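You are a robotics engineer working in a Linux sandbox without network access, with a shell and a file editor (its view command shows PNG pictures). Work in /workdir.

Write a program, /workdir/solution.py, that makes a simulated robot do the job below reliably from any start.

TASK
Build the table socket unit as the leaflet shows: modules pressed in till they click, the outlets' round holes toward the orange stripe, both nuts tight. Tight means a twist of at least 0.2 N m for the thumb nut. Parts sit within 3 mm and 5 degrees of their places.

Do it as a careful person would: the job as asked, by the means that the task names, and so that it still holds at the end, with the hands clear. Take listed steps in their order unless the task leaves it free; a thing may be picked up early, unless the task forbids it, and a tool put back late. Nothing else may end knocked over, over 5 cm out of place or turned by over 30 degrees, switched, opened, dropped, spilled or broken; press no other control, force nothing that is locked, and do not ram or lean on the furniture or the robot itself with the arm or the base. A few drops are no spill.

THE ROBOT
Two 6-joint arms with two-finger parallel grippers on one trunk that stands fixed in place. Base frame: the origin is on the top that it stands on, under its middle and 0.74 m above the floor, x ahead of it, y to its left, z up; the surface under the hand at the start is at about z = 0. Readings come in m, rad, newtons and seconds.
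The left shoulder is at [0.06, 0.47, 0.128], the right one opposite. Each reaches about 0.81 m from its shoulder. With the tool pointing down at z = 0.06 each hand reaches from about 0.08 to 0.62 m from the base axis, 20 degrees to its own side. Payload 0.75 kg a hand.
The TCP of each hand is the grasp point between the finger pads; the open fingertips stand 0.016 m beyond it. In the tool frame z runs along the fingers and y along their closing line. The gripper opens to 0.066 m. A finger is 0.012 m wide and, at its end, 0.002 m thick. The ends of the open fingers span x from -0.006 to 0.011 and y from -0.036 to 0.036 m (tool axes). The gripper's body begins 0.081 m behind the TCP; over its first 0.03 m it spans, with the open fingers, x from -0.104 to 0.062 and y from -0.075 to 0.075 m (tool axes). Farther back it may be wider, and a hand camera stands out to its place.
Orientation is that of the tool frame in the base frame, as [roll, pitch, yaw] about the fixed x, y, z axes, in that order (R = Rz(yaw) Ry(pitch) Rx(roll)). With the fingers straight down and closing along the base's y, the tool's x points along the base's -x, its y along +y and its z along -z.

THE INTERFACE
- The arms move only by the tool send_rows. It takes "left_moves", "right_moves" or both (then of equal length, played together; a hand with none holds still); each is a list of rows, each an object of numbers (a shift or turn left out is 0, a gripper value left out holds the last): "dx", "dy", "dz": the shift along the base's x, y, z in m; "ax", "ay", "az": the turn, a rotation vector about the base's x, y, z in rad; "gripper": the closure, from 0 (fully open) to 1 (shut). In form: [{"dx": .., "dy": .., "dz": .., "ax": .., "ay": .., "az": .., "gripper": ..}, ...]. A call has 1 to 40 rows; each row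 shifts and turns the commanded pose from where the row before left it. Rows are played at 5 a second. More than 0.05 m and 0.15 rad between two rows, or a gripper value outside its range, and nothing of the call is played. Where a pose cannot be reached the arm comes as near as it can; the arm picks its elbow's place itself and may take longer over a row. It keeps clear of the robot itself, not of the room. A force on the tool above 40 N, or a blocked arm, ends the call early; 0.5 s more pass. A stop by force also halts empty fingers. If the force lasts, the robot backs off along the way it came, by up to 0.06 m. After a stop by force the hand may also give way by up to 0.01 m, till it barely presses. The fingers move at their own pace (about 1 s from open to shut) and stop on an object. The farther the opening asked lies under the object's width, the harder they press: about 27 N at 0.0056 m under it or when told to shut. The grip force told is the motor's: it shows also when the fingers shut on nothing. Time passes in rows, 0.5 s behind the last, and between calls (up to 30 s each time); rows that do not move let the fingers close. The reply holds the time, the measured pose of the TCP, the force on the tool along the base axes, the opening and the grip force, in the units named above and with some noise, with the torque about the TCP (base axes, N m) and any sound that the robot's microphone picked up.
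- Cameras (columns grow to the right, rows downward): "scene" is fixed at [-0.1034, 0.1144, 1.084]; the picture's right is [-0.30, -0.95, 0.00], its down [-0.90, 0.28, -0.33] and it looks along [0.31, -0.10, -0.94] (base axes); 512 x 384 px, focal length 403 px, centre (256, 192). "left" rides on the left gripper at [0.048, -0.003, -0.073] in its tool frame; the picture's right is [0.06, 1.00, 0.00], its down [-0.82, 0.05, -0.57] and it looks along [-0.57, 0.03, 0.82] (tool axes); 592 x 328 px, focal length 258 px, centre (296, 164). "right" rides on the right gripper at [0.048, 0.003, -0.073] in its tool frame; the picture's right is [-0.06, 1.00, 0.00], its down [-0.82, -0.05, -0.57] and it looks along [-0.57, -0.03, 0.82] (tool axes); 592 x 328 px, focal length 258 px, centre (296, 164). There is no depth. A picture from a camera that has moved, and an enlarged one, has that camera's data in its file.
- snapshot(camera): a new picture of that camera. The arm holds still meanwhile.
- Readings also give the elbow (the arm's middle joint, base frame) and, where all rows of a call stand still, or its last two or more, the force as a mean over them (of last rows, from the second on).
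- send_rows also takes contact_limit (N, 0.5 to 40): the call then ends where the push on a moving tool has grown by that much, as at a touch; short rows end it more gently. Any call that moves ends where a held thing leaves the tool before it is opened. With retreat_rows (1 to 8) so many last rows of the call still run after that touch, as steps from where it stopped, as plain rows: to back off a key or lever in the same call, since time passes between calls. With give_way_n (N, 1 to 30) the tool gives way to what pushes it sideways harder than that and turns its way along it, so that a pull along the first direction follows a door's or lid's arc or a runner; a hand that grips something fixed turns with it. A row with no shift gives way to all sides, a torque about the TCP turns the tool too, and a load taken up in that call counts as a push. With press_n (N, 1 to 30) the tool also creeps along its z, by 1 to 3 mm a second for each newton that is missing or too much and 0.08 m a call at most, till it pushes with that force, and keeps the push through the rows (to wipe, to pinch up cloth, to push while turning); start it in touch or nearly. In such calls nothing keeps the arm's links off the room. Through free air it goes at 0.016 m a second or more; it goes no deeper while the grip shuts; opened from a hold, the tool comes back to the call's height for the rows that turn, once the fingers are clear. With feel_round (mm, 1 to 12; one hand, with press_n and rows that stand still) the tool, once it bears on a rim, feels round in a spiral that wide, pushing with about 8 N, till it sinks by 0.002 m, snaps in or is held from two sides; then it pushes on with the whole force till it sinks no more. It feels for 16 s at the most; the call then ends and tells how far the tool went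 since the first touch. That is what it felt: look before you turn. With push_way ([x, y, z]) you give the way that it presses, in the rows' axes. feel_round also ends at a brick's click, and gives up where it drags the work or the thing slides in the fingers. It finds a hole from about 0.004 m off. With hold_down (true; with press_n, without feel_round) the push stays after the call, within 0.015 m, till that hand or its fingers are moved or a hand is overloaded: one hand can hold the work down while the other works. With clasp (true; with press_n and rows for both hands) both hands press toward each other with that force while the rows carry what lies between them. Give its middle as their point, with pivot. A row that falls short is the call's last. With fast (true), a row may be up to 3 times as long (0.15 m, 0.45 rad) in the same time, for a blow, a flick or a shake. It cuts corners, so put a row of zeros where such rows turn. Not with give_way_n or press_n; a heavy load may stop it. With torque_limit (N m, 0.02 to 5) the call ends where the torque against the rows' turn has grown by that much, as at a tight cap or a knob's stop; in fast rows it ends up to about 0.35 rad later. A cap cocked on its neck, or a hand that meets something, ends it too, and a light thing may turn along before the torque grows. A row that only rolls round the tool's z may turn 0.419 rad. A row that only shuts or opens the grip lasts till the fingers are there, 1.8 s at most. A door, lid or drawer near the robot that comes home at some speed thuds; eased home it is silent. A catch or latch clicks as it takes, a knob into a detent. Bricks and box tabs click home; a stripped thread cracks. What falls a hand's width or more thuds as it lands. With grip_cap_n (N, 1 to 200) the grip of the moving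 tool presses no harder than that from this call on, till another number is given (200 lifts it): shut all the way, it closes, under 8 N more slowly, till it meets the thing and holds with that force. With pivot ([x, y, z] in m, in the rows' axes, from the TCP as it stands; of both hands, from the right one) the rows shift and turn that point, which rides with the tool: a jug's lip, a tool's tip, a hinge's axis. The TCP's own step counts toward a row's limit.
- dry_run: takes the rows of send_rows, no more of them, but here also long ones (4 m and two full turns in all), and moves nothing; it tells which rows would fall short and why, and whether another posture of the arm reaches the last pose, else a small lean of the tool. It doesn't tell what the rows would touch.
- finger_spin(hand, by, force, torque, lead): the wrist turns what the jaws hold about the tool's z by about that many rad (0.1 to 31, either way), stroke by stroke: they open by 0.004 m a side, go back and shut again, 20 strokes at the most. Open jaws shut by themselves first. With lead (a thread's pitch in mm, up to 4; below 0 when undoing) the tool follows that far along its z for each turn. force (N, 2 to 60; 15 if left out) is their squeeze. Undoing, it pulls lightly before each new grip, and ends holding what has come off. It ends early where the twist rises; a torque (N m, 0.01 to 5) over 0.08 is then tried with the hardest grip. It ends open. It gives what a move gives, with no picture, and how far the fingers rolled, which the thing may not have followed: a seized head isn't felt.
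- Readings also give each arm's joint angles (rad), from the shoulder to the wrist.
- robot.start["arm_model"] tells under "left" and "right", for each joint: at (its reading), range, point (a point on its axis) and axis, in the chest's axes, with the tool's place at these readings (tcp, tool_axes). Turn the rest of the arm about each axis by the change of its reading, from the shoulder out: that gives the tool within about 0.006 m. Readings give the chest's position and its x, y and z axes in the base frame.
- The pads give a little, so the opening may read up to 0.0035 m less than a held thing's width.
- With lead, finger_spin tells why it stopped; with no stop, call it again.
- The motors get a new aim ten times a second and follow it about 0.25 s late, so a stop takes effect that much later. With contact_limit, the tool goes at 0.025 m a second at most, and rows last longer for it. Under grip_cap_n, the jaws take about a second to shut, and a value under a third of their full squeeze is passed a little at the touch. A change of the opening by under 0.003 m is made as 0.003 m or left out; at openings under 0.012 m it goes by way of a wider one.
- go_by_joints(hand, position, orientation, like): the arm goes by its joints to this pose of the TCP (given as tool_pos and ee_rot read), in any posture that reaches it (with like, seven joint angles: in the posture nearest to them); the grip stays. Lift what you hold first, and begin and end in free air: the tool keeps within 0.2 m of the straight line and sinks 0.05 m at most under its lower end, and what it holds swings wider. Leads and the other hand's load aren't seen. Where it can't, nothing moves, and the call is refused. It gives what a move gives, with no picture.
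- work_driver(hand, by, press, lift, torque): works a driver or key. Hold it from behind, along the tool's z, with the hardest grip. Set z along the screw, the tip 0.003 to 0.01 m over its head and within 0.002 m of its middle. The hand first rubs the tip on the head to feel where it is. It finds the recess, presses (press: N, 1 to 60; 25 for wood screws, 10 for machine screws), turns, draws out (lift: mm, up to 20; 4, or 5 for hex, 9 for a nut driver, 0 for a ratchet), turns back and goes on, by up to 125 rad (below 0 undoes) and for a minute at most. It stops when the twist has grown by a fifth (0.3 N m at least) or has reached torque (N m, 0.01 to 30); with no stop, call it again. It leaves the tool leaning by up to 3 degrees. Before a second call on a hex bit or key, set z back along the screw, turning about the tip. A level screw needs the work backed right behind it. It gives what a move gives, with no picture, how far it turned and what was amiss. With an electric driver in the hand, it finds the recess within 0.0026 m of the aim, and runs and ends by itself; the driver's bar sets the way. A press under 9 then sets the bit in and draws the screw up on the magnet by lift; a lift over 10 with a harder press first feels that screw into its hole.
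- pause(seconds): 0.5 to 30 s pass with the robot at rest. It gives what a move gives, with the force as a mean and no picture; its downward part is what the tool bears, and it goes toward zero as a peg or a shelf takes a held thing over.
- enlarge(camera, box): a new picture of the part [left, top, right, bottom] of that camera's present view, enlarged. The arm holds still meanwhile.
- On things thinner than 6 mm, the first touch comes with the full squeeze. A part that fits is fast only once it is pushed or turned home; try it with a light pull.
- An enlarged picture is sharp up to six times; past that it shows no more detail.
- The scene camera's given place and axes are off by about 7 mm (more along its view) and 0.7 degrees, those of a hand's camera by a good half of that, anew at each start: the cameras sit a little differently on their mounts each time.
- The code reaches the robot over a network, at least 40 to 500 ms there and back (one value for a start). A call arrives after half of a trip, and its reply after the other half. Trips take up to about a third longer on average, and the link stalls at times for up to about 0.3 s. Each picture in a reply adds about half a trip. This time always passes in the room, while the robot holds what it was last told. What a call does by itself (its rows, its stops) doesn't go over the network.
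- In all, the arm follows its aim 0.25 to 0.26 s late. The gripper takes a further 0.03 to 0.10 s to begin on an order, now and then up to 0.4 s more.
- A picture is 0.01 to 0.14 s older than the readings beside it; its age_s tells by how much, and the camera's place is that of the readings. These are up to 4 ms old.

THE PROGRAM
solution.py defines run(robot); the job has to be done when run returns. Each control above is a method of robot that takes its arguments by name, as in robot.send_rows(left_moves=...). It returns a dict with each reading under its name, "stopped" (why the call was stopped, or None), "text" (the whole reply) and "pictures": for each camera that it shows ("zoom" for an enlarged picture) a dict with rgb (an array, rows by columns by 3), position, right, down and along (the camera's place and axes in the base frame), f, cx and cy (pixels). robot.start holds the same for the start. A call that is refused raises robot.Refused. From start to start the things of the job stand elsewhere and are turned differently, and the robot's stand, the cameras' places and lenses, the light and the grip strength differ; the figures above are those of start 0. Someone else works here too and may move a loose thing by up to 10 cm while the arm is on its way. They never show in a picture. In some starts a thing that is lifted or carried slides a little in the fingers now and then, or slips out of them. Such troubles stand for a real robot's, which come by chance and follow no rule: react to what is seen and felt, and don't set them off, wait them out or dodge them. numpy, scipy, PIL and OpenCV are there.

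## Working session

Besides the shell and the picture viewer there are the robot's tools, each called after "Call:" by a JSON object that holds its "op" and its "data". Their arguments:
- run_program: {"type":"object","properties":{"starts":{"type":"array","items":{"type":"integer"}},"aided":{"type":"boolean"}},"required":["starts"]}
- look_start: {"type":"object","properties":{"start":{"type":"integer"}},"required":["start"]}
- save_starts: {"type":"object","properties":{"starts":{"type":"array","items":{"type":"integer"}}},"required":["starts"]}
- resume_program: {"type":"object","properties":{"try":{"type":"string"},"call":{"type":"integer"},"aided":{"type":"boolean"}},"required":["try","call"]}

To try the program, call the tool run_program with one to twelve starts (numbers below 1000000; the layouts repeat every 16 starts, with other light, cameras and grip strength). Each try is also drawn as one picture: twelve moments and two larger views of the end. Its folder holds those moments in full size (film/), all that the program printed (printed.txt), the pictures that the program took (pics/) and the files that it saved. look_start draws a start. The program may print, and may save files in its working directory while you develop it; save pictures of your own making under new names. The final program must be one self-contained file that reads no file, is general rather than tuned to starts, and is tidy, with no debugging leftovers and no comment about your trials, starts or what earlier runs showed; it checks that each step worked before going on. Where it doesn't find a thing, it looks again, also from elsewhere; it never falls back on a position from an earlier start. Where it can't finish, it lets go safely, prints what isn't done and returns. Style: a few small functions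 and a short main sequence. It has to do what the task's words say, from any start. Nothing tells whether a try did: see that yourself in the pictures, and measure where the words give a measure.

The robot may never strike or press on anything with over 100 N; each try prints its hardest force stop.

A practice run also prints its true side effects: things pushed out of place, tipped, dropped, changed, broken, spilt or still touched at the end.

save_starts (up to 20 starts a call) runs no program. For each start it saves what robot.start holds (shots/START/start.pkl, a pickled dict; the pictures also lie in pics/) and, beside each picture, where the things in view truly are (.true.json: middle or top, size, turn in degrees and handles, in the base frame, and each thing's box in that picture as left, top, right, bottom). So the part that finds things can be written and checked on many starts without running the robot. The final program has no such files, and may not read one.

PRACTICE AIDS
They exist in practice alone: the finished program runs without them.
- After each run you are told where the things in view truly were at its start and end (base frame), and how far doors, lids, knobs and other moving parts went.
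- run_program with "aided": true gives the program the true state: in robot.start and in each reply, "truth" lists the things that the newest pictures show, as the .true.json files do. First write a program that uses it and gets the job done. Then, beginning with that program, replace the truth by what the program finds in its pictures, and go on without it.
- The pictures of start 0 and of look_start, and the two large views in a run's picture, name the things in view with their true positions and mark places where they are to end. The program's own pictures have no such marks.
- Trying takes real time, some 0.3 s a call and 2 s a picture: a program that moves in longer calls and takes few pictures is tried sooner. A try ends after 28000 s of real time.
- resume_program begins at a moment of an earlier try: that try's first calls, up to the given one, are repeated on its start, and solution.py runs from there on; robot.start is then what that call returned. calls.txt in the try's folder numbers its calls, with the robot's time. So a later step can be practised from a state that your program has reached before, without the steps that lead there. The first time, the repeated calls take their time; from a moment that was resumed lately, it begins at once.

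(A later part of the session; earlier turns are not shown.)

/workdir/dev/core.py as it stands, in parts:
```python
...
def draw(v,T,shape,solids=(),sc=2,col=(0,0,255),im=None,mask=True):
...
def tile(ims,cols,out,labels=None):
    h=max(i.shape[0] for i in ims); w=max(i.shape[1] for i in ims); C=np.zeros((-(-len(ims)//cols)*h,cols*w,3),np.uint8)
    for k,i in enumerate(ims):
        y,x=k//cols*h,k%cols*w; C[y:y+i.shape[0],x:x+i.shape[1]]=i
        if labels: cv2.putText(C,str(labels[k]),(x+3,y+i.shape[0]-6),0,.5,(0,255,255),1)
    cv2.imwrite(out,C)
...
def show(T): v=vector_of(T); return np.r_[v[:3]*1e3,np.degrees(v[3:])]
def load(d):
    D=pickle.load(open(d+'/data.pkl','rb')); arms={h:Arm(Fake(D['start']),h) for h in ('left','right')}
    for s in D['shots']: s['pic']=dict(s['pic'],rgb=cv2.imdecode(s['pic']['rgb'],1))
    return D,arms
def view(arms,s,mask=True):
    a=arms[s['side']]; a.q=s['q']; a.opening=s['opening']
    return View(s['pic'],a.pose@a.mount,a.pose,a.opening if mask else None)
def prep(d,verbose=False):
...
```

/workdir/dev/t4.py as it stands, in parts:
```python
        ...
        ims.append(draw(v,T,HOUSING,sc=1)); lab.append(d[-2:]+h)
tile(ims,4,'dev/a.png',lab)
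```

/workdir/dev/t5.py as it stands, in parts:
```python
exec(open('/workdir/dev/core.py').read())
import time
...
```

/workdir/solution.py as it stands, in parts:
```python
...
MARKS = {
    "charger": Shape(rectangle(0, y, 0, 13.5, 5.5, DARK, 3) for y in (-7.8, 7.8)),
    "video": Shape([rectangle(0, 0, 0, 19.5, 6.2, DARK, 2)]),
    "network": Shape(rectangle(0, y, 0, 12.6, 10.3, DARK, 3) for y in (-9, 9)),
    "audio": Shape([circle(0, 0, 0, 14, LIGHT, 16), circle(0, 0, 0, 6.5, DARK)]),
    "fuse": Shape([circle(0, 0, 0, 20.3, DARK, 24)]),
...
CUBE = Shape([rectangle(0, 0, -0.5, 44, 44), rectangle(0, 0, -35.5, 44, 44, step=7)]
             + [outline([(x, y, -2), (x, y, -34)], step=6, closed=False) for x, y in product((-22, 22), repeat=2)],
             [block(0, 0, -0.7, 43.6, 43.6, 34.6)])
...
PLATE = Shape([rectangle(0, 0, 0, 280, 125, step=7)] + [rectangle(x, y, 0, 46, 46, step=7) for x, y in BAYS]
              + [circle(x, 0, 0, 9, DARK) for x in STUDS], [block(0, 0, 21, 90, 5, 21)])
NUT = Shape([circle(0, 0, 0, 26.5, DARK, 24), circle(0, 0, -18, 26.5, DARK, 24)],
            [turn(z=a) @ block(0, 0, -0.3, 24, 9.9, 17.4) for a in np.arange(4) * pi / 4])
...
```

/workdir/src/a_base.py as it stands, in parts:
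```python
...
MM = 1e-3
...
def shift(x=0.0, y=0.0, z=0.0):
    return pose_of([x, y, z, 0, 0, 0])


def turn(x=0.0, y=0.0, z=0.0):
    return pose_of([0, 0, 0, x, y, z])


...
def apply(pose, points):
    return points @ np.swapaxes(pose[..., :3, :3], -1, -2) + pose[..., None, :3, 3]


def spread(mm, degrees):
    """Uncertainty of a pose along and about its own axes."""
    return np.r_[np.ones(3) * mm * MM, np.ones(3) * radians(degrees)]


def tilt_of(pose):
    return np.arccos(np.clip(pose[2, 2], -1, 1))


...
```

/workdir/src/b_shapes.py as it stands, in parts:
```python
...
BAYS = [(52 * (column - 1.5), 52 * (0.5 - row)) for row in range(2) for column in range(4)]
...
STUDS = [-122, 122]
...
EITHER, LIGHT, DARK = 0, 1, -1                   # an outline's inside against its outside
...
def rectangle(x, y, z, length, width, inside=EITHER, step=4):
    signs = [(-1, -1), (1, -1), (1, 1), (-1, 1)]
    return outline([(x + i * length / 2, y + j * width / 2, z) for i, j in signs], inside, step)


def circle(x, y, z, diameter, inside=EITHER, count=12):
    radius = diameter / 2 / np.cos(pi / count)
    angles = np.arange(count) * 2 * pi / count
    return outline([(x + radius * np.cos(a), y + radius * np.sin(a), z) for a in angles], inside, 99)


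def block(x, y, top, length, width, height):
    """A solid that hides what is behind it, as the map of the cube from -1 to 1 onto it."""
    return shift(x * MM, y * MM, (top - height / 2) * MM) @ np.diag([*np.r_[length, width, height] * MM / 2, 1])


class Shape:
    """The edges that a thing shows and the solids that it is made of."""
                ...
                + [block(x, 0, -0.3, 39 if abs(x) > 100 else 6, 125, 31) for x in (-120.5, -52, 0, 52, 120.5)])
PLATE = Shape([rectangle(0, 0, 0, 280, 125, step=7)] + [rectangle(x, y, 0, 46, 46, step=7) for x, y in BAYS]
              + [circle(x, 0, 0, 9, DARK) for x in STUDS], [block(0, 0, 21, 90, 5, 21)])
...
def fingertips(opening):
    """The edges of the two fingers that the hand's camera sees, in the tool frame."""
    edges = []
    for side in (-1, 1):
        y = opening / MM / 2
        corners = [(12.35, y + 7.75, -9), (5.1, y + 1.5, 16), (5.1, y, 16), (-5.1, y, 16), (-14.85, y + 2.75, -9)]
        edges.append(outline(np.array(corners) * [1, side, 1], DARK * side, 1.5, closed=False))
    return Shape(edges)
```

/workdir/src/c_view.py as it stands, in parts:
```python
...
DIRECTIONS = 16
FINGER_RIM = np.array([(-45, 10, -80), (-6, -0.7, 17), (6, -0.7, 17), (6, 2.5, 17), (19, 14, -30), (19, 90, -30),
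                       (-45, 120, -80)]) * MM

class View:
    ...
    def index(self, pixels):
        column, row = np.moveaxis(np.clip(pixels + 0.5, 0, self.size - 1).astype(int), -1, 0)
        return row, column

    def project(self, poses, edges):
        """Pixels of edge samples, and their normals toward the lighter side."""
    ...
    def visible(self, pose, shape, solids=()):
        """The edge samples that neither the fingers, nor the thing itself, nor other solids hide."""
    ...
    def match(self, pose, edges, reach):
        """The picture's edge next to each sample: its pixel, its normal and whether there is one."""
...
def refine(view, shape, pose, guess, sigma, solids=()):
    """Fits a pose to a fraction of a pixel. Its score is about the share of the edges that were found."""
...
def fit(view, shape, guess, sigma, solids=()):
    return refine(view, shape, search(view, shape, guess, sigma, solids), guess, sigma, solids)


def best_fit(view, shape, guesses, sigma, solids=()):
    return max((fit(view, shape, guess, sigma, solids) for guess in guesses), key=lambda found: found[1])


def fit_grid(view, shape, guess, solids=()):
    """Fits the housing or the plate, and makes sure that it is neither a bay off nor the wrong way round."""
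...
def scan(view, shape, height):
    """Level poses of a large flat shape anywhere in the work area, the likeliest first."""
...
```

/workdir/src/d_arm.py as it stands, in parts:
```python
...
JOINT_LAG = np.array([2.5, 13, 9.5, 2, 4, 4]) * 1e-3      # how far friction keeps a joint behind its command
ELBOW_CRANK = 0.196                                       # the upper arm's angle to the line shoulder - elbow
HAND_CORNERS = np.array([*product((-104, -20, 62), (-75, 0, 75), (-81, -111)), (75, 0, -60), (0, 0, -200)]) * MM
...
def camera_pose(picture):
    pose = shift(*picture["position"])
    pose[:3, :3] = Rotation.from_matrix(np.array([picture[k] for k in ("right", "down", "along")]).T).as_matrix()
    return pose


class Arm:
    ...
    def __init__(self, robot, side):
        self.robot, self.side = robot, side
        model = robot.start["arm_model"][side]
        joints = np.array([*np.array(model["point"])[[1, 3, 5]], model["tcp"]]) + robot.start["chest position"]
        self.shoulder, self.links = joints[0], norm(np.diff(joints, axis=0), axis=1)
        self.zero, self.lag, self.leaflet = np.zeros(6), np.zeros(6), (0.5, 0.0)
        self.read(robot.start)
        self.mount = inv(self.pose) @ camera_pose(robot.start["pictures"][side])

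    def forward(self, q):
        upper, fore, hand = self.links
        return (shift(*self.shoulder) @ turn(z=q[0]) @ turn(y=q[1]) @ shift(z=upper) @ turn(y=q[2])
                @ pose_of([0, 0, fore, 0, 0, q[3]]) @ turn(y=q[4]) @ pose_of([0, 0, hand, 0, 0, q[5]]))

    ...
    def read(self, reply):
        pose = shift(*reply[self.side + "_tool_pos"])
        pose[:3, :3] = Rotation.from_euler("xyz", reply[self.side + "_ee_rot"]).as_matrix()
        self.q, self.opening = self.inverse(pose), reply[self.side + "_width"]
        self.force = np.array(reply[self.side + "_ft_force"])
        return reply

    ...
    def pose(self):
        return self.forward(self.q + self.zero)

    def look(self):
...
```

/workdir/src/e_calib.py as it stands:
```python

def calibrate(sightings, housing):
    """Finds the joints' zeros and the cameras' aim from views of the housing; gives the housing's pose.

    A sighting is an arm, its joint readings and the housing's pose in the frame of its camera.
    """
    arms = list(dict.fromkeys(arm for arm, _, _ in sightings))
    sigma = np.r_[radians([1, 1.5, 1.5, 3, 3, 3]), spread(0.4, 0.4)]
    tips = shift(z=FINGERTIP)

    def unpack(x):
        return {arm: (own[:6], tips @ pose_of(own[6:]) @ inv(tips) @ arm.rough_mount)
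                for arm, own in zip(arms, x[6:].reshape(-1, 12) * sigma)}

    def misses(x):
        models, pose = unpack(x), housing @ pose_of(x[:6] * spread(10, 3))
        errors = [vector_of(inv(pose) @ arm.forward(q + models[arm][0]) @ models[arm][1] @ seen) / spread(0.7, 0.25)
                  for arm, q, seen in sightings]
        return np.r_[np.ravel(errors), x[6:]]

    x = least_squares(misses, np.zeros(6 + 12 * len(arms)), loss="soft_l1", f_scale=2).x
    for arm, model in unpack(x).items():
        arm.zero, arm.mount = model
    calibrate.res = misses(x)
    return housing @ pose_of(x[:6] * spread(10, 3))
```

```bash
cd /workdir && python - <<'EOF'
p='src/d_arm.py'; s=open(p).read()
s=s.replace("self.shoulder, self.links = joints[0], norm","self.shoulder, self.links = joints[0], norm")
s=s.replace("        return self.forward(self.q + self.zero)\n","        return self.forward(self.q + self.zero)\n")
s=s.replace('''        self.mount = inv(self.pose) @ camera_pose(robot.start["pictures"][side])''','''        self.mount = inv(self.pose) @ camera_pose(robot.start["pictures"][side])''')
s=s.replace('''        self.shoulder, self.links = joints[0], norm(np.diff(joints, axis=0), axis=1)''','''        self.shoulder, self.links = joints[0] - [0, 0, SAG], norm(np.diff(joints, axis=0), axis=1)''')
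s=s.replace('''        pose = shift(*reply[self.side + "_tool_pos"])''','''        pose = shift(z=-SAG) @ shift(*reply[self.side + "_tool_pos"])''')
s=s.replace('''inv(self.pose) @ camera_pose(robot''','''inv(self.pose) @ shift(z=-SAG) @ camera_pose(robot''')
s=s.replace("ELBOW_CRANK =","SAG = 5.5 * MM                                            # how far the links bend under their weight\nELBOW_CRANK =")
open(p,'w').write(s)
EOF
cat > src/f_parts.py <<'EOF'

# ---------------------------------------------------------------- finding the small parts

HUES = {"fuse": (0, 14), "video": (50, 16), "network": (145, 35), "charger": (225, 25), "audio": (265, 28)}
SYMMETRY = {"outlet": 1, "charger": 2, "video": 2, "network": 2, "fuse": 4, "audio": 4, "plate": 2, "nut": 12}
TOP_HEIGHT = {**dict.fromkeys(MARKS, 0.045), "nut": 0.027, "plate": 0.022}
SHAPES = {**{kind: CUBE + marks + marks for kind, marks in MARKS.items()}, "nut": NUT, "plate": PLATE}
MAP_X, MAP_Y = np.mgrid[0.04:0.57:0.002, -0.56:0.56:0.002]


def disc(radius):
    return cv2.getStructuringElement(cv2.MORPH_ELLIPSE, (2 * radius + 1,) * 2)


def spots(view, kind):
    """Places in a view that look like a kind of part, the likeliest first."""
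    points = np.dstack([MAP_X, MAP_Y, np.full_like(MAP_X, TOP_HEIGHT[kind] - 0.006)])
    pixels = np.float32(view.pixels(points))
    free = view.free[view.index(pixels)] > 0
    top_view = cv2.remap(view.smooth, pixels[..., 0], pixels[..., 1], cv2.INTER_LINEAR)
    hue, saturation, value = cv2.split(cv2.cvtColor(top_view, cv2.COLOR_RGB2HSV))
    if kind == "nut":
        around = cv2.morphologyEx(value * free, cv2.MORPH_CLOSE, disc(13))
        likeness = cv2.blur(np.float32(free & (value < 0.55 * around) & (saturation < 0.6)), (11, 11))
    elif kind == "outlet":
        light = top_view.min(2) * free
        around = cv2.morphologyEx(light, cv2.MORPH_CLOSE, disc(4))
        white = cv2.blur(np.float32((saturation < 0.35) & (light > 0.7 * np.percentile(light[free], 80))), (17, 17))
        likeness = (6 * cv2.blur(np.float32(free & (light < 0.65 * around)), (15, 15))).clip(0, 1) * white
    else:
        middle, width = HUES[kind]
        coloured = (abs((hue - middle + 180) % 360 - 180) < width) & (saturation > 0.4) & (value > 50)
        likeness = cv2.blur(np.float32(free & coloured), (21, 21))
    likeness = cv2.GaussianBlur(likeness, (0, 0), 3)
    peaks = (likeness == cv2.dilate(likeness, disc(12))) & (likeness > 0.25)
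    return [np.r_[point[:2], TOP_HEIGHT[kind]] for point in points[peaks][np.argsort(-likeness[peaks])]]


def fit_part(view, kind, point, solids=()):
    """The pose and score of an upright part near a point."""
    yaws = np.arange(0, 2 * pi / SYMMETRY[kind] - 0.01, pi / 6)
    return best_fit(view, SHAPES[kind], [shift(*point) @ turn(z=yaw) for yaw in yaws],
                    spread([6, 6, 4], [9, 9, 14]), solids)

EOF
cat > dev/t6.py <<'EOF'
exec(open('/workdir/dev/core.py').read())
import time
mode=sys.argv[1]
KINDS=list(MARKS)+['nut']
def cal(d):
    if not os.path.exists(d+'/cal2.pkl'):
        D,arms,H=prep(d); pickle.dump(({h:(a.zero,a.mount) for h,a in arms.items()},H),open(d+'/cal2.pkl','wb'))
    D,arms=load(d); c,H=pickle.load(open(d+'/cal2.pkl','rb'))
    for h,a in arms.items(): a.zero,a.mount=c[h]
    return D,arms,H
ims=[];lab=[]
for d in sorted(sum((glob.glob(g) for g in sys.argv[2:]),[])):
    D,arms,H=cal(d)
    if mode=='spots':
        hit={i:0 for i,t in enumerate(D['truth']) if any(k in t['name'] for k in KINDS)}; fp={k:0 for k in KINDS}
        for s in D['shots']:
            if s['tag']!='survey': continue
            v=view(arms,s); im=draw(v,None,None,sc=1); bad=False
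            for k in KINDS:
                for p in spots(v,k):
                    m=[i for i in hit if k in D['truth'][i]['name'] and norm(p[:2]-D['truth'][i]['centre'][:2])<.025]
                    loc=apply(inv(H),p[None])[0]
                    if abs(loc[0])<.15 and abs(loc[1])<.075: continue
                    if m: hit[m[0]]+=1
                    else: fp[k]+=1; bad=True
                    cv2.putText(im,k[:2],tuple(v.pixels(p[None])[0].astype(int).tolist()),0,.5,(0,255,0) if m else (0,0,255),1)
            if bad: ims.append(im); lab.append(d[-3:])
        print(d[-3:],{D['truth'][i]['name'][:3]+str(i):n for i,n in hit.items()},'FP',{k:n for k,n in fp.items() if n})
    else:
        for s in D['shots']:
            k=[k for k in KINDS if k in s['tag']]
            if not k: continue
            k=k[0]; v=view(arms,s); aimp=apply(v.tool,np.array([[0,0,.075]]))[0]
            t=min((t for t in D['truth'] if k in t['name']),key=lambda t:norm(t['centre'][:2]-aimp[:2]))
            P=[p for p in spots(v,k) if norm(p[:2]-t['centre'][:2])<.04]
            if not P: print(d[-3:],k,'NO SPOT'); ims.append(draw(v,None,None,sc=1)[:200,150:450]); lab.append(k+' nospot'); continue
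            T,sc=fit_part(v,k,P[0]); c=(T@shift(z=-t['size'][2]/2))[:3,3]
            ye=(np.degrees(np.arctan2(T[1,0],T[0,0]))-t['yaw']+180/SYMMETRY[k])%(360/SYMMETRY[k])-180/SYMMETRY[k]
            te=np.degrees(tilt_of(T))-t['tilt']
            if sc<.6 or abs(te)>3.5 or (abs(ye)>3 and k!='nut'):
                print(d[-3:],k,round(sc,2),(c-t['centre'])*1e3,round(ye),round(te,1),t['tilt'])
                ims.append(cv2.resize(draw(v,T,SHAPES[k],sc=2)[:400,300:900],None,fx=.6,fy=.6,interpolation=cv2.INTER_AREA)); lab.append(f'{d[-3:]} {k} {sc:.2f}')
if ims: tile(ims[:24],4 if mode=='spots' else 6,'dev/a.png',lab)
EOF
python dev/t6.py spots 'runs/011_*'
```

```text
t32 {'fus2': 3, 'out3': 2, 'out4': 3, 'out5': 2, 'cha6': 2, 'vid7': 3, 'net8': 3, 'aud9': 2, 'thu10': 2, 'thu11': 3} FP {'charger': 3, 'video': 3, 'audio': 1, 'outlet': 62, 'nut': 47}
t33 {'fus2': 2, 'out3': 3, 'out4': 3, 'out5': 2, 'cha6': 2, 'vid7': 3, 'net8': 3, 'aud9': 3, 'thu10': 3, 'thu11': 3} FP {'charger': 6, 'video': 4, 'network': 3, 'fuse': 4, 'outlet': 59, 'nut': 40}
t35 {'fus2': 3, 'out3': 2, 'out4': 3, 'out5': 4, 'cha6': 2, 'vid7': 3, 'net8': 3, 'aud9': 4, 'thu10': 3, 'thu11': 2} FP {'charger': 5, 'video': 4, 'network': 1, 'fuse': 5, 'outlet': 62, 'nut': 50}
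t36 {'fus2': 2, 'out3': 2, 'out4': 2, 'out5': 3, 'cha6': 2, 'vid7': 2, 'net8': 3, 'aud9': 3, 'thu10': 2, 'thu11': 2} FP {'charger': 5, 'video': 4, 'audio': 1, 'outlet': 54, 'nut': 41}
t38 {'fus2': 3, 'out3': 3, 'out4': 2, 'out5': 2, 'cha6': 3, 'vid7': 2, 'net8': 3, 'aud9': 2, 'thu10': 3, 'thu11': 3} FP {'charger': 2, 'video': 4, 'audio': 1, 'fuse': 3, 'outlet': 51, 'nut': 43}
t39 {'fus2': 2, 'out3': 2, 'out4': 4, 'out5': 3, 'cha6': 3, 'vid7': 3, 'net8': 3, 'aud9': 2, 'thu10': 3, 'thu11': 3} FP {'charger': 8, 'video': 3, 'network': 1, 'fuse': 3, 'outlet': 52, 'nut': 51}
t41 {'fus2': 1, 'out3': 3, 'out4': 3, 'out5': 3, 'cha6': 3, 'vid7': 2, 'net8': 3, 'aud9': 3, 'thu10': 4, 'thu11': 2} FP {'charger': 5, 'video': 2, 'network': 1, 'fuse': 4, 'outlet': 52, 'nut': 43}
t45 {'fus2': 2, 'out3': 3, 'out4': 4, 'out5': 2, 'cha6': 2, 'vid7': 2, 'net8': 3, 'aud9': 3, 'thu10': 2, 'thu13': 3} FP {'charger': 7, 'video': 4, 'audio': 1, 'fuse': 2, 'outlet': 59, 'nut': 81}
```

View /workdir/dev/a.png

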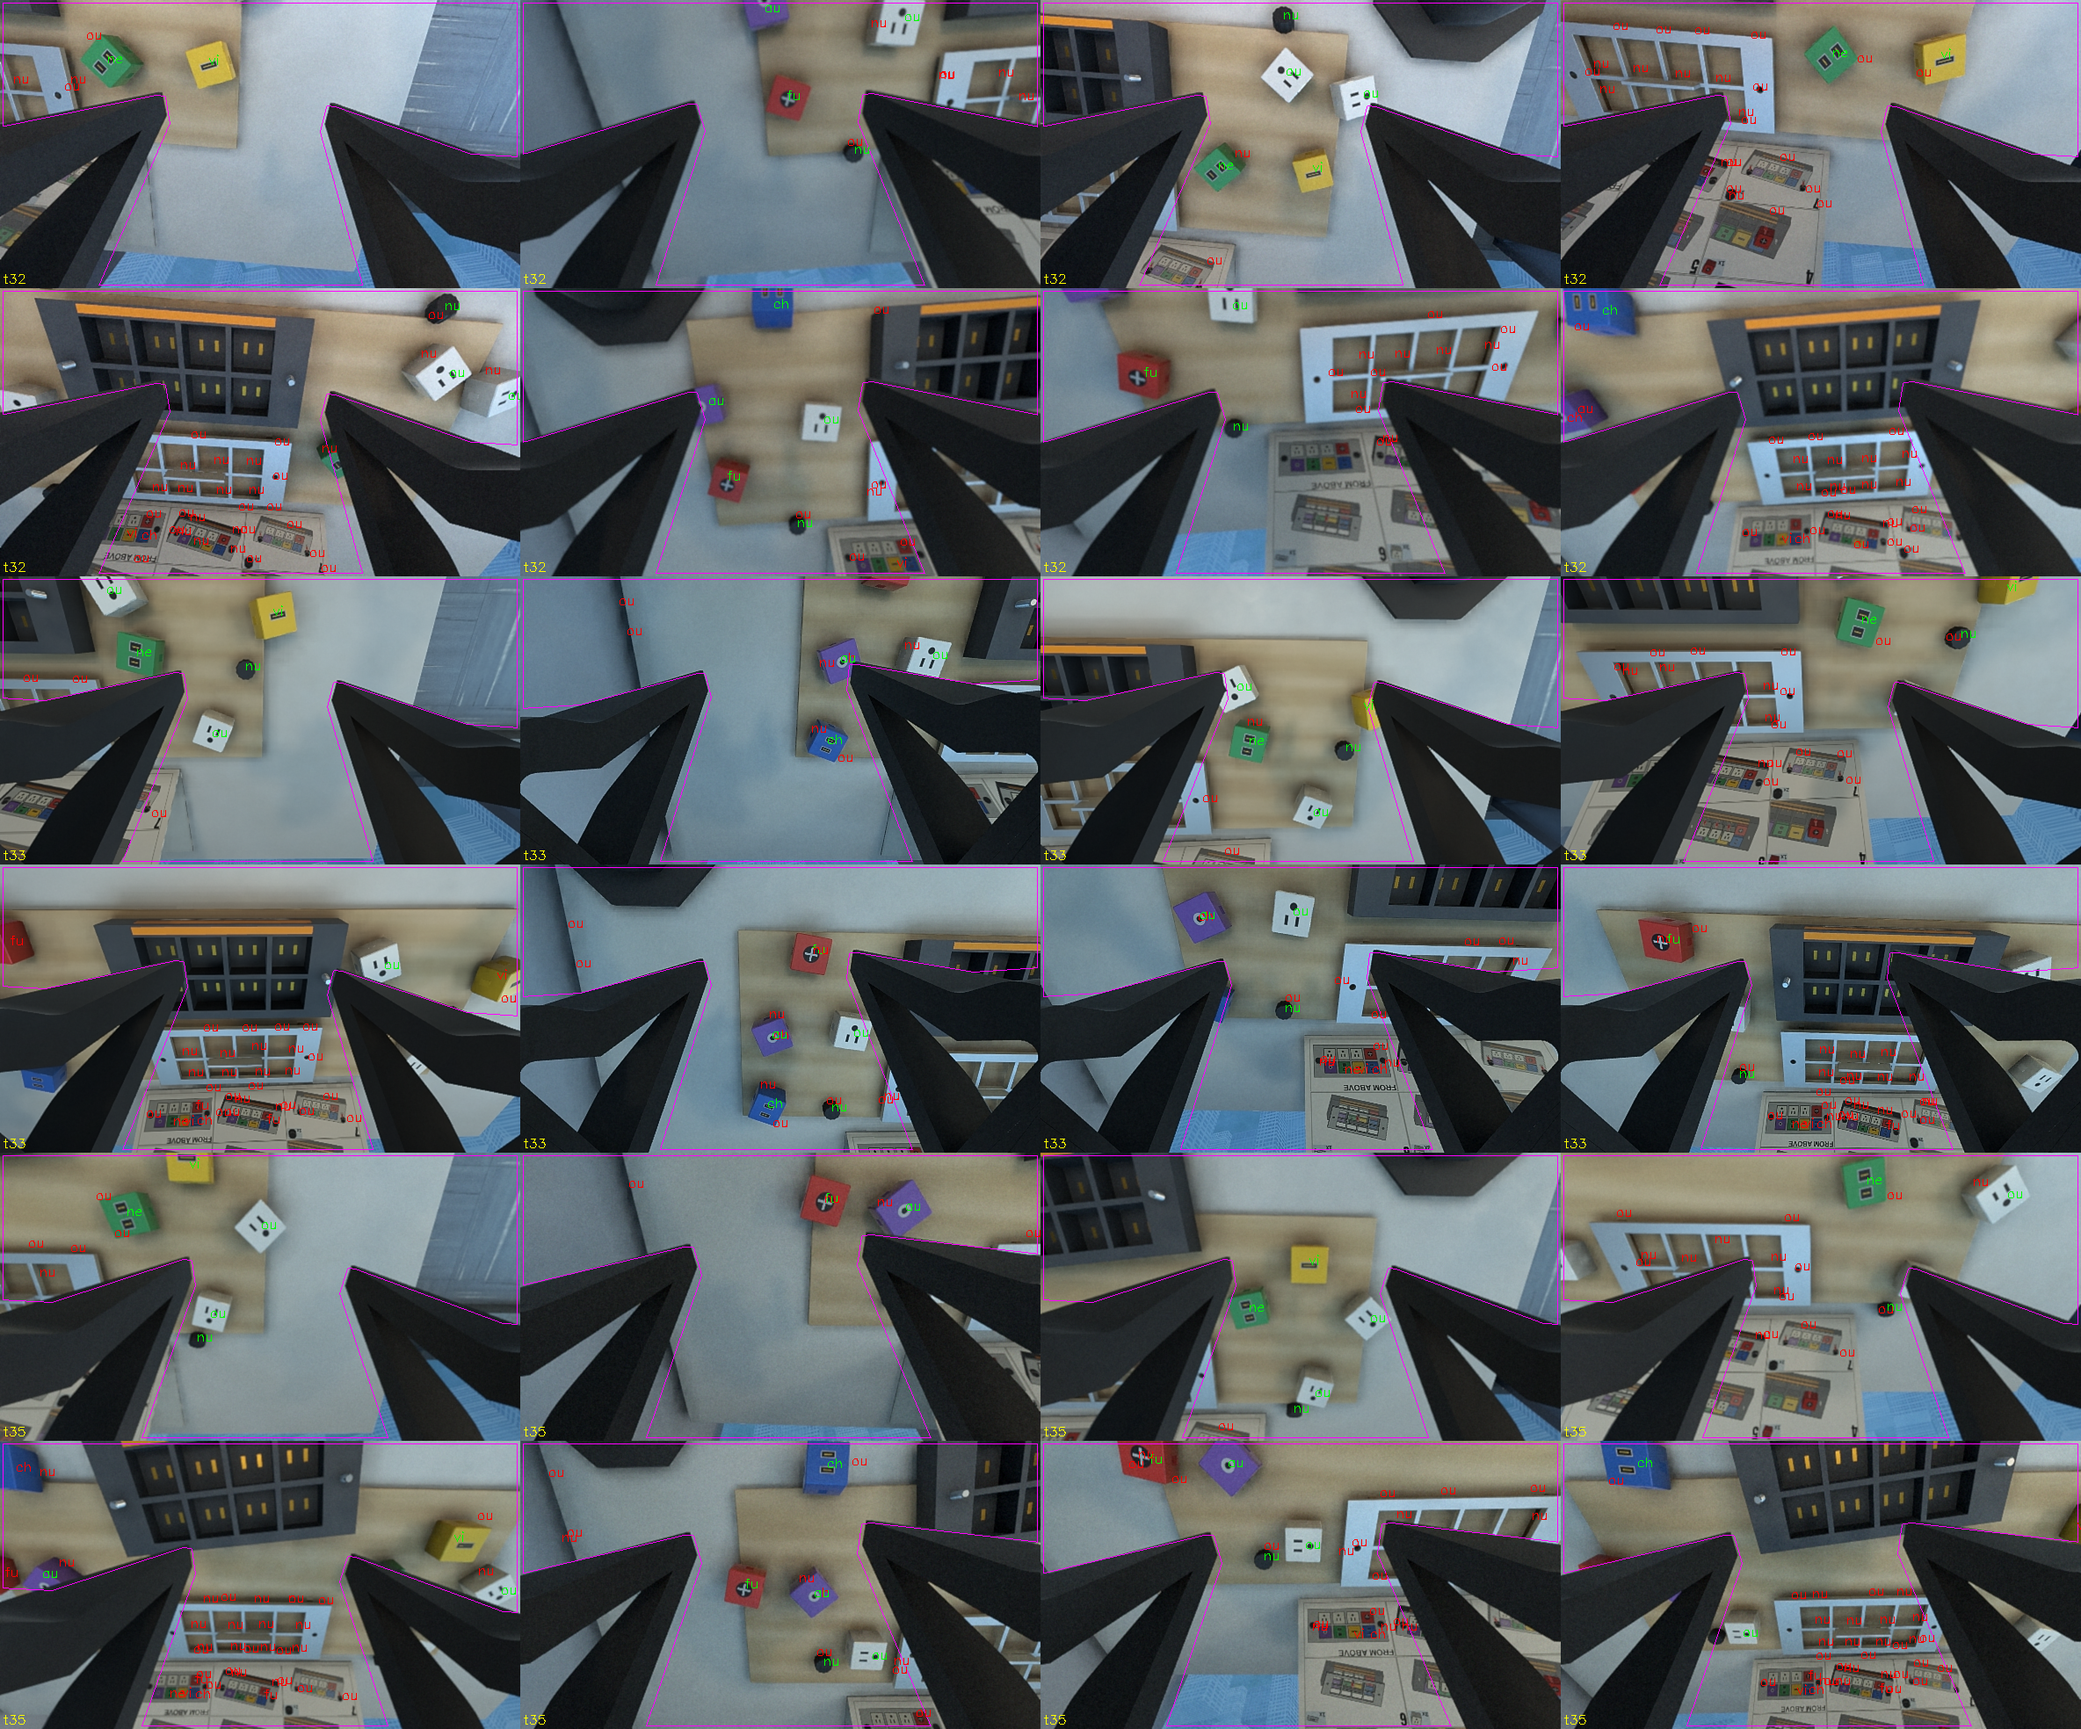

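```bash
cd /workdir && python - <<'EOF'
p='src/b_shapes.py'; s=open(p).read()
s=s.replace("PLATE = Shape([rectangle(0, 0, 0, 280, 125, step=7)] + [rectangle(x, y, 0, 46, 46, step=7) for x, y in BAYS]","PLATE = Shape([rectangle(0, 0, 0, 280, 125, LIGHT, 7)] + [rectangle(x, y, 0, 46, 46, DARK, 7) for x, y in BAYS]")
open(p,'w').write(s)
EOF
cat >> dev/core.py <<'EOF'
def cal(d):
    if not os.path.exists(d+'/cal2.pkl'):
        D,arms,H=prep(d); pickle.dump(({h:(a.zero,a.mount) for h,a in arms.items()},H),open(d+'/cal2.pkl','wb'))
    D,arms=load(d); c,H=pickle.load(open(d+'/cal2.pkl','rb'))
    for h,a in arms.items(): a.zero,a.mount=c[h]
    return D,arms,H
EOF
cat > dev/t7.py <<'EOF'
exec(open('/workdir/dev/core.py').read())
ims=[];obs=[]
for d in sorted(glob.glob('runs/011_*')):
    D,arms,H=cal(d); t=[t for t in D['truth'] if 'plate' in t['name']][0]
    for h in arms:
        S=[s for s in D['shots'] if s['side']==h]
        v=view(arms,S[3]); n=0
        for g in scan(v,PLATE,.022):
            T,sc=fit_grid(v,PLATE,g); n+=1
            if sc>.7: break
        v2=view(arms,[s for s in S if 'plate' in s['tag']][0]); T2,sc2=fit_grid(v2,PLATE,T)
        print(d[-2:],h,n,round(sc,2),(T[:3,3]-t['centre'])*1e3,round(sc2,2),(T2[:3,3]-t['centre'])*1e3,round(np.degrees(tilt_of(T2)),1))
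        obs.append((v2,T2))
        if len(ims)<2 : ims.append(draw(v2,T2,PLATE,sc=2)[:500,200:1000])
tile(ims,2,'dev/a.png')
# geometry
def shape(g):
    return Shape([rectangle(0,0,0,280,125,LIGHT,7)]+[rectangle(x,y,0,g[0],g[0],DARK,7) for x,y in BAYS]+[circle(x,0,0,g[1],DARK) for x in (-g[2],g[2])]+[rectangle(0,0,g[3],g[4],g[5])],[block(0,0,g[3]-.3,g[4]-.5,g[5]-.5,20)])
g=np.array([46,9,122,21,100,5.])
for it in range(4):
    A=[];b=[]
    for v,T in obs:
        sh=shape(g); T,_=refine(v,sh,T,T,spread(3,1)); allp=sh.edges; e=v.visible(T,sh); idx=[np.flatnonzero((allp==r).all(1))[0] for r in e]
        px,n,ok=v.match(T,e,3 if it<2 else 2); u=v.project(T,e)[0]; J=[]
        for k in range(6):
            g2=g.copy(); g2[k]+=.01; J.append(((v.project(T,shape(g2).edges[idx])[0]-u)*n).sum(1)/.01)
        A.append(np.array(J).T[ok]); b.append(((px-u)*n).sum(1)[ok])
    A=np.vstack(A);b=np.concatenate(b); g+=least_squares(lambda x:A@x-b,np.zeros(6),loss='cauchy',f_scale=.5).x; print(g)
EOF
python dev/t7.py
```

```text
32 left 1 0.91 [  5.08  -0.48 -13.49] 0.85 [  4.58  -0.78 -13.02] 0.3
32 right 1 0.92 [  4.93  -0.76 -12.51] 0.92 [  5.18   0.35 -11.47] 0.2
33 left 1 0.93 [  0.14   1.01 -12.55] 0.85 [ -0.29   1.76 -12.79] 0.5
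33 right 1 0.92 [ -0.06   0.07 -11.63] 0.85 [ -0.41   2.19 -10.49] 0.2
35 left 1 0.93 [  3.04   2.73 -14.55] 0.85 [  3.14   0.7  -13.92] 0.1
35 right 1 0.93 [  3.12   1.97 -14.91] 0.87 [  2.89   3.45 -14.96] 0.5
36 left 1 0.92 [ -6.12   2.49 -14.09] 0.84 [ -5.8   0.2 -13.8] 0.1
36 right 1 0.91 [ -6.04   1.93 -14.27] 0.87 [ -5.97   2.86 -13.76] 0.2
38 left 1 0.85 [ -5.15  -1.3  -18.52] 0.82 [ -9.54  -0.46 -14.29] 0.2
38 right 1 0.91 [ -9.32  -0.17 -13.69] 0.9 [ -9.52   1.28 -13.78] 0.1
39 left 1 0.93 [  6.48   0.21 -10.03] 0.86 [ 6.27 -0.8  -9.33] 0.6
39 right 1 0.93 [  6.34  -0.26 -10.25] 0.88 [ 6.45  1.39 -9.08] 0.2
41 left 4 0.89 [  0.31  -1.65 -11.04] 0.86 [  0.21  -1.05 -10.67] 0.4
41 right 1 0.93 [  0.32  -2.04 -10.51] 0.91 [ 0.21 -1.31 -9.98] 0.6
45 left 1 0.94 [  0.49   1.32 -23.22] 0.78 [  3.44  -0.32 -21.32] 0.8
45 right 1 0.92 [  1.48   0.6  -23.52] 0.87 [  1.08   2.57 -23.56] 0.9
[ 46.48   8.73 122.12  19.06 101.14   4.12]
[ 46.51   8.72 122.1   18.96 101.06   4.08]
[ 46.5    8.72 122.11  18.96 100.85   4.08]
[ 46.5    8.72 122.09  18.95 100.3    4.08]
```

View /workdir/dev/a.png

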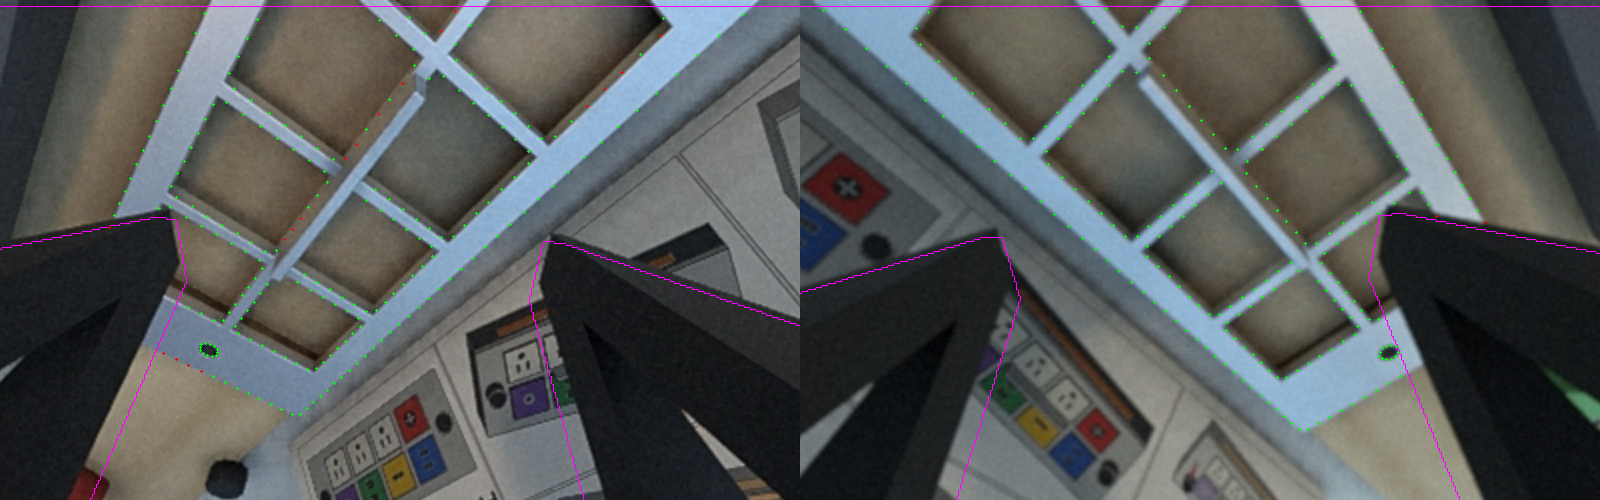

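```bash
cd /workdir && cat > dev/t8.py <<'EOF'
exec(open('/workdir/dev/core.py').read())
for d in sorted(glob.glob('runs/011_*')):
    D,arms,H=cal(d); t=[t for t in D['truth'] if 'housing' in t['name']][0]
    print(d[-2:],((H@shift(z=-.0035))[:3,3]-t['centre'])*1e3,round(np.degrees(tilt_of(H)),1),t['tilt'])
    for h,a in arms.items():
        S=[s for s in D['shots'] if s['side']==h]
        o=[]
        for s in (S[0],S[1],S[-1]):
            v=view(arms,s,False); T,sc=fit(v,fingertips(a.opening),a.pose,spread(3,.3)); o.append(show(shift(z=-.016)@inv(a.pose)@T@shift(z=.016)))
        print('   ',np.degrees(a.zero),o[0],o[2][:3])
EOF
python dev/t8.py
```

```text
32 [ 4.91 -0.38 -0.22] 0.2 0
    [ 1.09 -0.44  0.83 -2.77 -1.46  0.85] [ 3.07  0.06 -0.05 -0.06  0.9   0.09] [ 3.05  0.   -0.1 ]
    [-0.76 -0.4   0.28  1.93 -0.97 -0.34] [ 3.04 -0.09 -0.15 -0.06  1.08 -0.09] [ 2.97 -0.12  0.08]
33 [-0.43  1.29  0.68] 0.2 0
    [-0.45  0.02  0.39  1.88  0.06  3.22] [ 2.75 -0.03 -0.07 -0.07  0.88  0.03] [ 2.75 -0.06 -0.09]
    [ 0.19  0.06 -0.55  0.2   0.67 -4.37] [ 2.87  0.   -0.04 -0.01  0.77 -0.04] [ 2.84 -0.07  0.16]
35 [ 2.09  0.31 -0.97] 4.1 5
    [-0.3   0.3  -0.02  1.25 -0.82  1.91] [ 3.2   0.17 -0.18 -0.09  0.84  0.12] [ 3.19  0.15 -0.11]
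    [ 1.64  0.67 -0.09 -3.06 -3.04 -2.23] [ 2.77 -0.06 -0.1  -0.17 -0.03 -0.14] [ 2.77 -0.07 -0.11]
36 [-5.86  0.94 -0.78] 0.4 0
    [-0.47  0.42 -0.22  1.38  1.88 -3.44] [ 2.94  0.1  -0.06  0.02  1.   -0.07] [ 2.93  0.08 -0.08]
    [ 1.3   0.28  0.07 -2.24  0.21 -1.6 ] [ 2.94 -0.04 -0.08  0.04  0.86 -0.08] [ 2.95 -0.06 -0.07]
38 [-9.73 -0.53 -0.55] 3.6 4
    [ 0.65  0.32  0.1  -1.49  3.33  1.91] [ 3.05  0.19 -0.06 -0.07  0.68  0.09] [ 3.09  0.12 -0.15]
    [ 0.84 -0.2   0.78 -1.39  0.87 -0.83] [ 3.02 -0.11 -0.09  0.04  0.84 -0.08] [ 2.97 -0.15  0.13]
39 [ 5.7  -0.67  2.07] 5.9 6
    [ 0.77 -0.63  0.33 -2.15 -1.66  2.34] [ 2.74  0.1  -0.1  -0.04  0.86  0.05] [ 2.72  0.03 -0.13]
    [ 0.35 -0.36  0.07 -0.34 -2.2   1.87] [ 2.82 -0.05 -0.01 -0.04  0.98 -0.08] [ 2.68 -0.15  0.36]
41 [ 0.19 -0.92  1.45] 0.2 0
    [ 0.27 -0.21  0.16 -0.96 -0.04 -0.78] [ 3.05  0.09 -0.02 -0.05  0.82  0.1 ] [2.97 0.18 0.13]
    [-0.62 -0.59  0.36  0.89  0.5  -2.25] [ 2.96 -0.06 -0.15  0.07  0.95 -0.12] [ 2.92 -0.12  0.05]
45 [ 0.75  1.77 -9.99] 5.3 6
    [-2.19 -0.47  1.12  5.47 -2.18 -1.82] [ 2.59  1.67 10.31 -0.44  0.96  1.05] [ 2.61  1.65 10.26]
    [-0.58  0.85  0.26  2.2  -1.17 -2.22] [ 3.17  0.04 -0.08  0.04  1.07 -0.02] [3.17 0.04 0.02]
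```

```bash
cd /workdir && cat > dev/t9.py <<'EOF'
exec(open('/workdir/dev/core.py').read())
obs=[]
for d in sorted(glob.glob('runs/011_*'))[:7]:
    D,arms,H=cal(d)
    for h,a in arms.items():
        S=[s for s in D['shots'] if s['side']==h]
        for s in (S[0],S[1]): obs.append((view(arms,s,False),a.opening))
def shape(g,op):
    e=[]
    for side in(-1,1):
        y=op/MM/2+g[6]
        c=[(g[0],y+7.75,-9),(g[1],y+g[2],16),(g[3],y,16),(g[4],y,16),(g[5],y+2.75,-9)]
        c=np.array(c)*[1,side,1]
        for a,b,n in zip(c,c[1:],(16,1,7,16)):
            t=(b-a)/norm(b-a)*DARK*side
            e+=[[*(a+(b-a)*(k+.5)/n)*MM,*t,1] for k in range(n)]
    return np.array(e)
g=np.array([15,8.1,1.5,8.1,-2.1,-12.2,0])
for it in range(4):
    A=[];b=[]
    for v,op in obs:
        e=shape(g,op); px,n,ok=v.match(v.tool,e,3); u=v.project(v.tool,e)[0]; J=[]
        for k in range(7):
            g2=g.copy(); g2[k]+=.01; J.append(((v.project(v.tool,shape(g2,op))[0]-u)*n).sum(1)/.01)
        A.append(np.array(J).T[ok]); b.append(((px-u)*n).sum(1)[ok])
    A=np.vstack(A);b=np.concatenate(b); r=least_squares(lambda x:np.r_[A@x-b,x*.5],np.zeros(7),loss='cauchy',f_scale=.5); g+=r.x; print(g,np.median(abs(r.fun)))
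EOF
python dev/t9.py
```

```text
[ 14.68   7.6    4.18   8.98  -1.5  -11.09  -0.43] 0.25462103116654344
[ 14.67   7.41   4.65   8.66  -1.5  -11.09  -0.43] 0.2506330625121989
[ 14.67   7.35   4.83   8.69  -1.51 -11.09  -0.43] 0.24977545593423214
[ 14.68   7.34   4.89   8.7   -1.5  -11.08  -0.44] 0.25117385204436177
```

```bash
cd /workdir && python - <<'EOF'
p='src/b_shapes.py'; s=open(p).read()
s=s.replace("[(12.35, y + 7.75, -9), (5.1, y + 1.5, 16), (5.1, y, 16), (-5.1, y, 16), (-14.85, y + 2.75, -9)]","[(14.9, y + 7.75, -9), (8.1, y + 1.5, 16), (8.1, y, 16), (-2.1, y, 16), (-12.2, y + 2.75, -9)]")
s=s.replace("[rectangle(x, y, 0, 46, 46, DARK, 7) for x, y in BAYS]\n              + [circle(x, 0, 0, 9, DARK) for x in STUDS], [block(0, 0, 21, 90, 5, 21)])","[rectangle(x, y, 0, 46.5, 46.5, DARK, 7) for x, y in BAYS]\n              + [circle(x, 0, 0, 8.7, DARK) for x in STUDS] + [rectangle(0, 0, 19, 100, 4, LIGHT, 7)],\n              [block(0, 0, 18.7, 99.6, 3.6, 19)])")
open(p,'w').write(s)
p='src/c_view.py'; s=open(p).read()
s=s.replace('''[(-45, 10, -80), (-6, -0.7, 17), (6, -0.7, 17), (6, 2.5, 17), (19, 14, -30), (19, 90, -30),
                       (-45, 120, -80)]''','''[(-42, 10, -80), (-3, -0.8, 17), (9, -0.8, 17), (9, 2.5, 17), (22.5, 14, -30), (22.5, 90, -30),
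                       (-42, 120, -80)]''')
open(p,'w').write(s)
p='src/e_calib.py'; s=open(p).read()
s=s.replace("spread(0.4, 0.4)","spread(0.3, 0.4)")
s=s.replace("return np.r_[np.ravel(errors), x[6:]]","return np.r_[np.arcsinh(np.ravel(errors)), x[6:]]").replace(', loss="soft_l1", f_scale=2','')
open(p,'w').write(s)
EOF
rm runs/011_*/cal2.pkl; python dev/t8.py; python dev/t7.py | head -16
```

```text
32 [ 4.67 -0.44 -0.09] 0.2 0
    [ 1.07 -0.41  0.79 -2.78 -1.43  0.81] [ 0.3   0.04 -0.03  0.02  0.58  0.1 ] [ 0.31 -0.02 -0.12]
    [-0.74 -0.4   0.28  1.93 -0.97 -0.28] [ 0.29 -0.05 -0.1  -0.03  0.71 -0.1 ] [ 0.27 -0.06  0.08]
33 [-1.2   1.1   0.93] 0.1 0
    [-0.56  0.08  0.28  1.88  0.19  3.12] [ 0.29  0.   -0.09 -0.05  0.51  0.  ] [ 0.3  -0.03 -0.09]
    [ 0.21  0.03 -0.53  0.29  0.74 -4.32] [ 0.25 -0.   -0.    0.1   0.84 -0.02] [ 0.19 -0.08  0.24]
35 [ 2.68  0.05 -1.51] 4.2 5
    [-0.25  0.44 -0.11  1.28 -0.84  1.95] [ 0.33  0.12 -0.14 -0.15  0.23  0.12] [ 0.32  0.11 -0.07]
    [ 1.56  0.64 -0.02 -3.05 -3.07 -2.24] [ 0.31 -0.08 -0.24  0.07  0.92 -0.11] [ 0.33 -0.08 -0.23]
36 [-5.25  1.11 -0.88] 0.3 0
    [-0.4   0.45 -0.24  1.41  1.87 -3.34] [ 0.26  0.04  0.06 -0.    0.53 -0.13] [0.26 0.04 0.02]
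    [ 1.24  0.35  0.   -2.25  0.19 -1.66] [ 0.25 -0.01 -0.01  0.02  0.6  -0.07] [ 0.28 -0.02 -0.01]
38 [-9.63 -0.6  -0.66] 3.6 4
    [ 0.66  0.29  0.14 -1.49  3.27  1.85] [ 0.3   0.08 -0.02  0.16  0.33  0.11] [0.28 0.07 0.05]
    [ 0.83 -0.15  0.75 -1.4   0.88 -0.8 ] [ 0.28 -0.08 -0.05  0.13  0.44 -0.07] [ 0.21 -0.07  0.26]
39 [ 5.79 -0.66  1.89] 5.9 6
    [ 0.78 -0.58  0.3  -2.14 -1.67  2.35] [ 0.26  0.04  0.03 -0.1   0.78 -0.02] [ 0.25 -0.    0.09]
    [ 0.33 -0.31  0.04 -0.35 -2.22  1.86] [ 0.22 -0.04  0.01 -0.07  0.4  -0.09] [ 0.09 -0.11  0.37]
41 [ 0.01 -0.96  1.44] 0.2 0
    [ 0.25 -0.2   0.16 -0.95 -0.05 -0.83] [ 0.28  0.05 -0.03 -0.11  0.25  0.09] [0.25 0.17 0.12]
    [-0.61 -0.58  0.36  0.89  0.49 -2.2 ] [ 0.26 -0.03 -0.04  0.18  0.44 -0.1 ] [ 0.24 -0.09  0.1 ]
45 [ 5.64  0.49 -4.01] 5.5 6
    [-2.15 -0.14 -0.51  5.71 -0.54 -1.45] [ 0.29 -0.31  0.01  0.01  0.35 -0.28] [-3.25  2.87 10.58]
    [-1.05  0.2   0.33  2.12 -1.04 -2.38] [ 0.34  0.02  0.04  0.16  0.68 -0.02] [0.37 0.02 0.1 ]
32 left 1 0.9 [  4.91  -0.69 -13.52] 0.85 [  4.41  -0.83 -13.01] 0.1
32 right 1 0.9 [  4.78  -0.81 -12.36] 0.89 [  4.92   0.4  -11.55] 0.2
33 left 1 0.91 [ -0.56   0.81 -12.01] 0.84 [ -1.16   1.33 -12.75] 0.3
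33 right 1 0.9 [ -0.8   -0.05 -11.73] 0.88 [ -1.06   2.49 -10.47] 0.2
35 left 1 0.89 [  3.92   2.3  -15.39] 0.85 [  3.9    0.86 -15.05] 0.1
35 right 1 0.89 [  3.9    1.62 -15.22] 0.86 [  3.41   2.79 -15.62] 0.3
36 left 1 0.89 [ -5.39   2.52 -14.23] 0.85 [ -5.11   0.82 -14.14] 0.2
36 right 1 0.86 [ -5.31   2.29 -14.34] 0.87 [ -5.22   2.8  -14.35] 0.2
38 left 1 0.89 [ -6.42  -0.79 -17.15] 0.83 [ -9.32  -0.57 -14.56] 0.1
38 right 1 0.88 [ -9.05  -0.14 -13.89] 0.87 [ -9.34   1.03 -13.93] 0.2
39 left 1 0.91 [  6.74   0.14 -10.09] 0.85 [ 6.47 -0.65 -9.94] 0.5
39 right 1 0.9 [  6.57  -0.03 -10.51] 0.88 [ 6.59  1.39 -9.82] 0.3
41 left 3 0.88 [  0.29  -1.84 -11.33] 0.87 [  0.08  -1.34 -11.14] 0.6
41 right 1 0.9 [  0.24  -2.   -10.62] 0.88 [  0.14  -1.31 -10.1 ] 0.3
45 left 1 0.85 [  4.97   4.19 -17.5 ] 0.81 [  7.68   0.19 -15.92] 0.3
45 right 1 0.88 [  6.03  -1.63 -17.43] 0.87 [  5.6   -0.52 -17.43] 0.3
```

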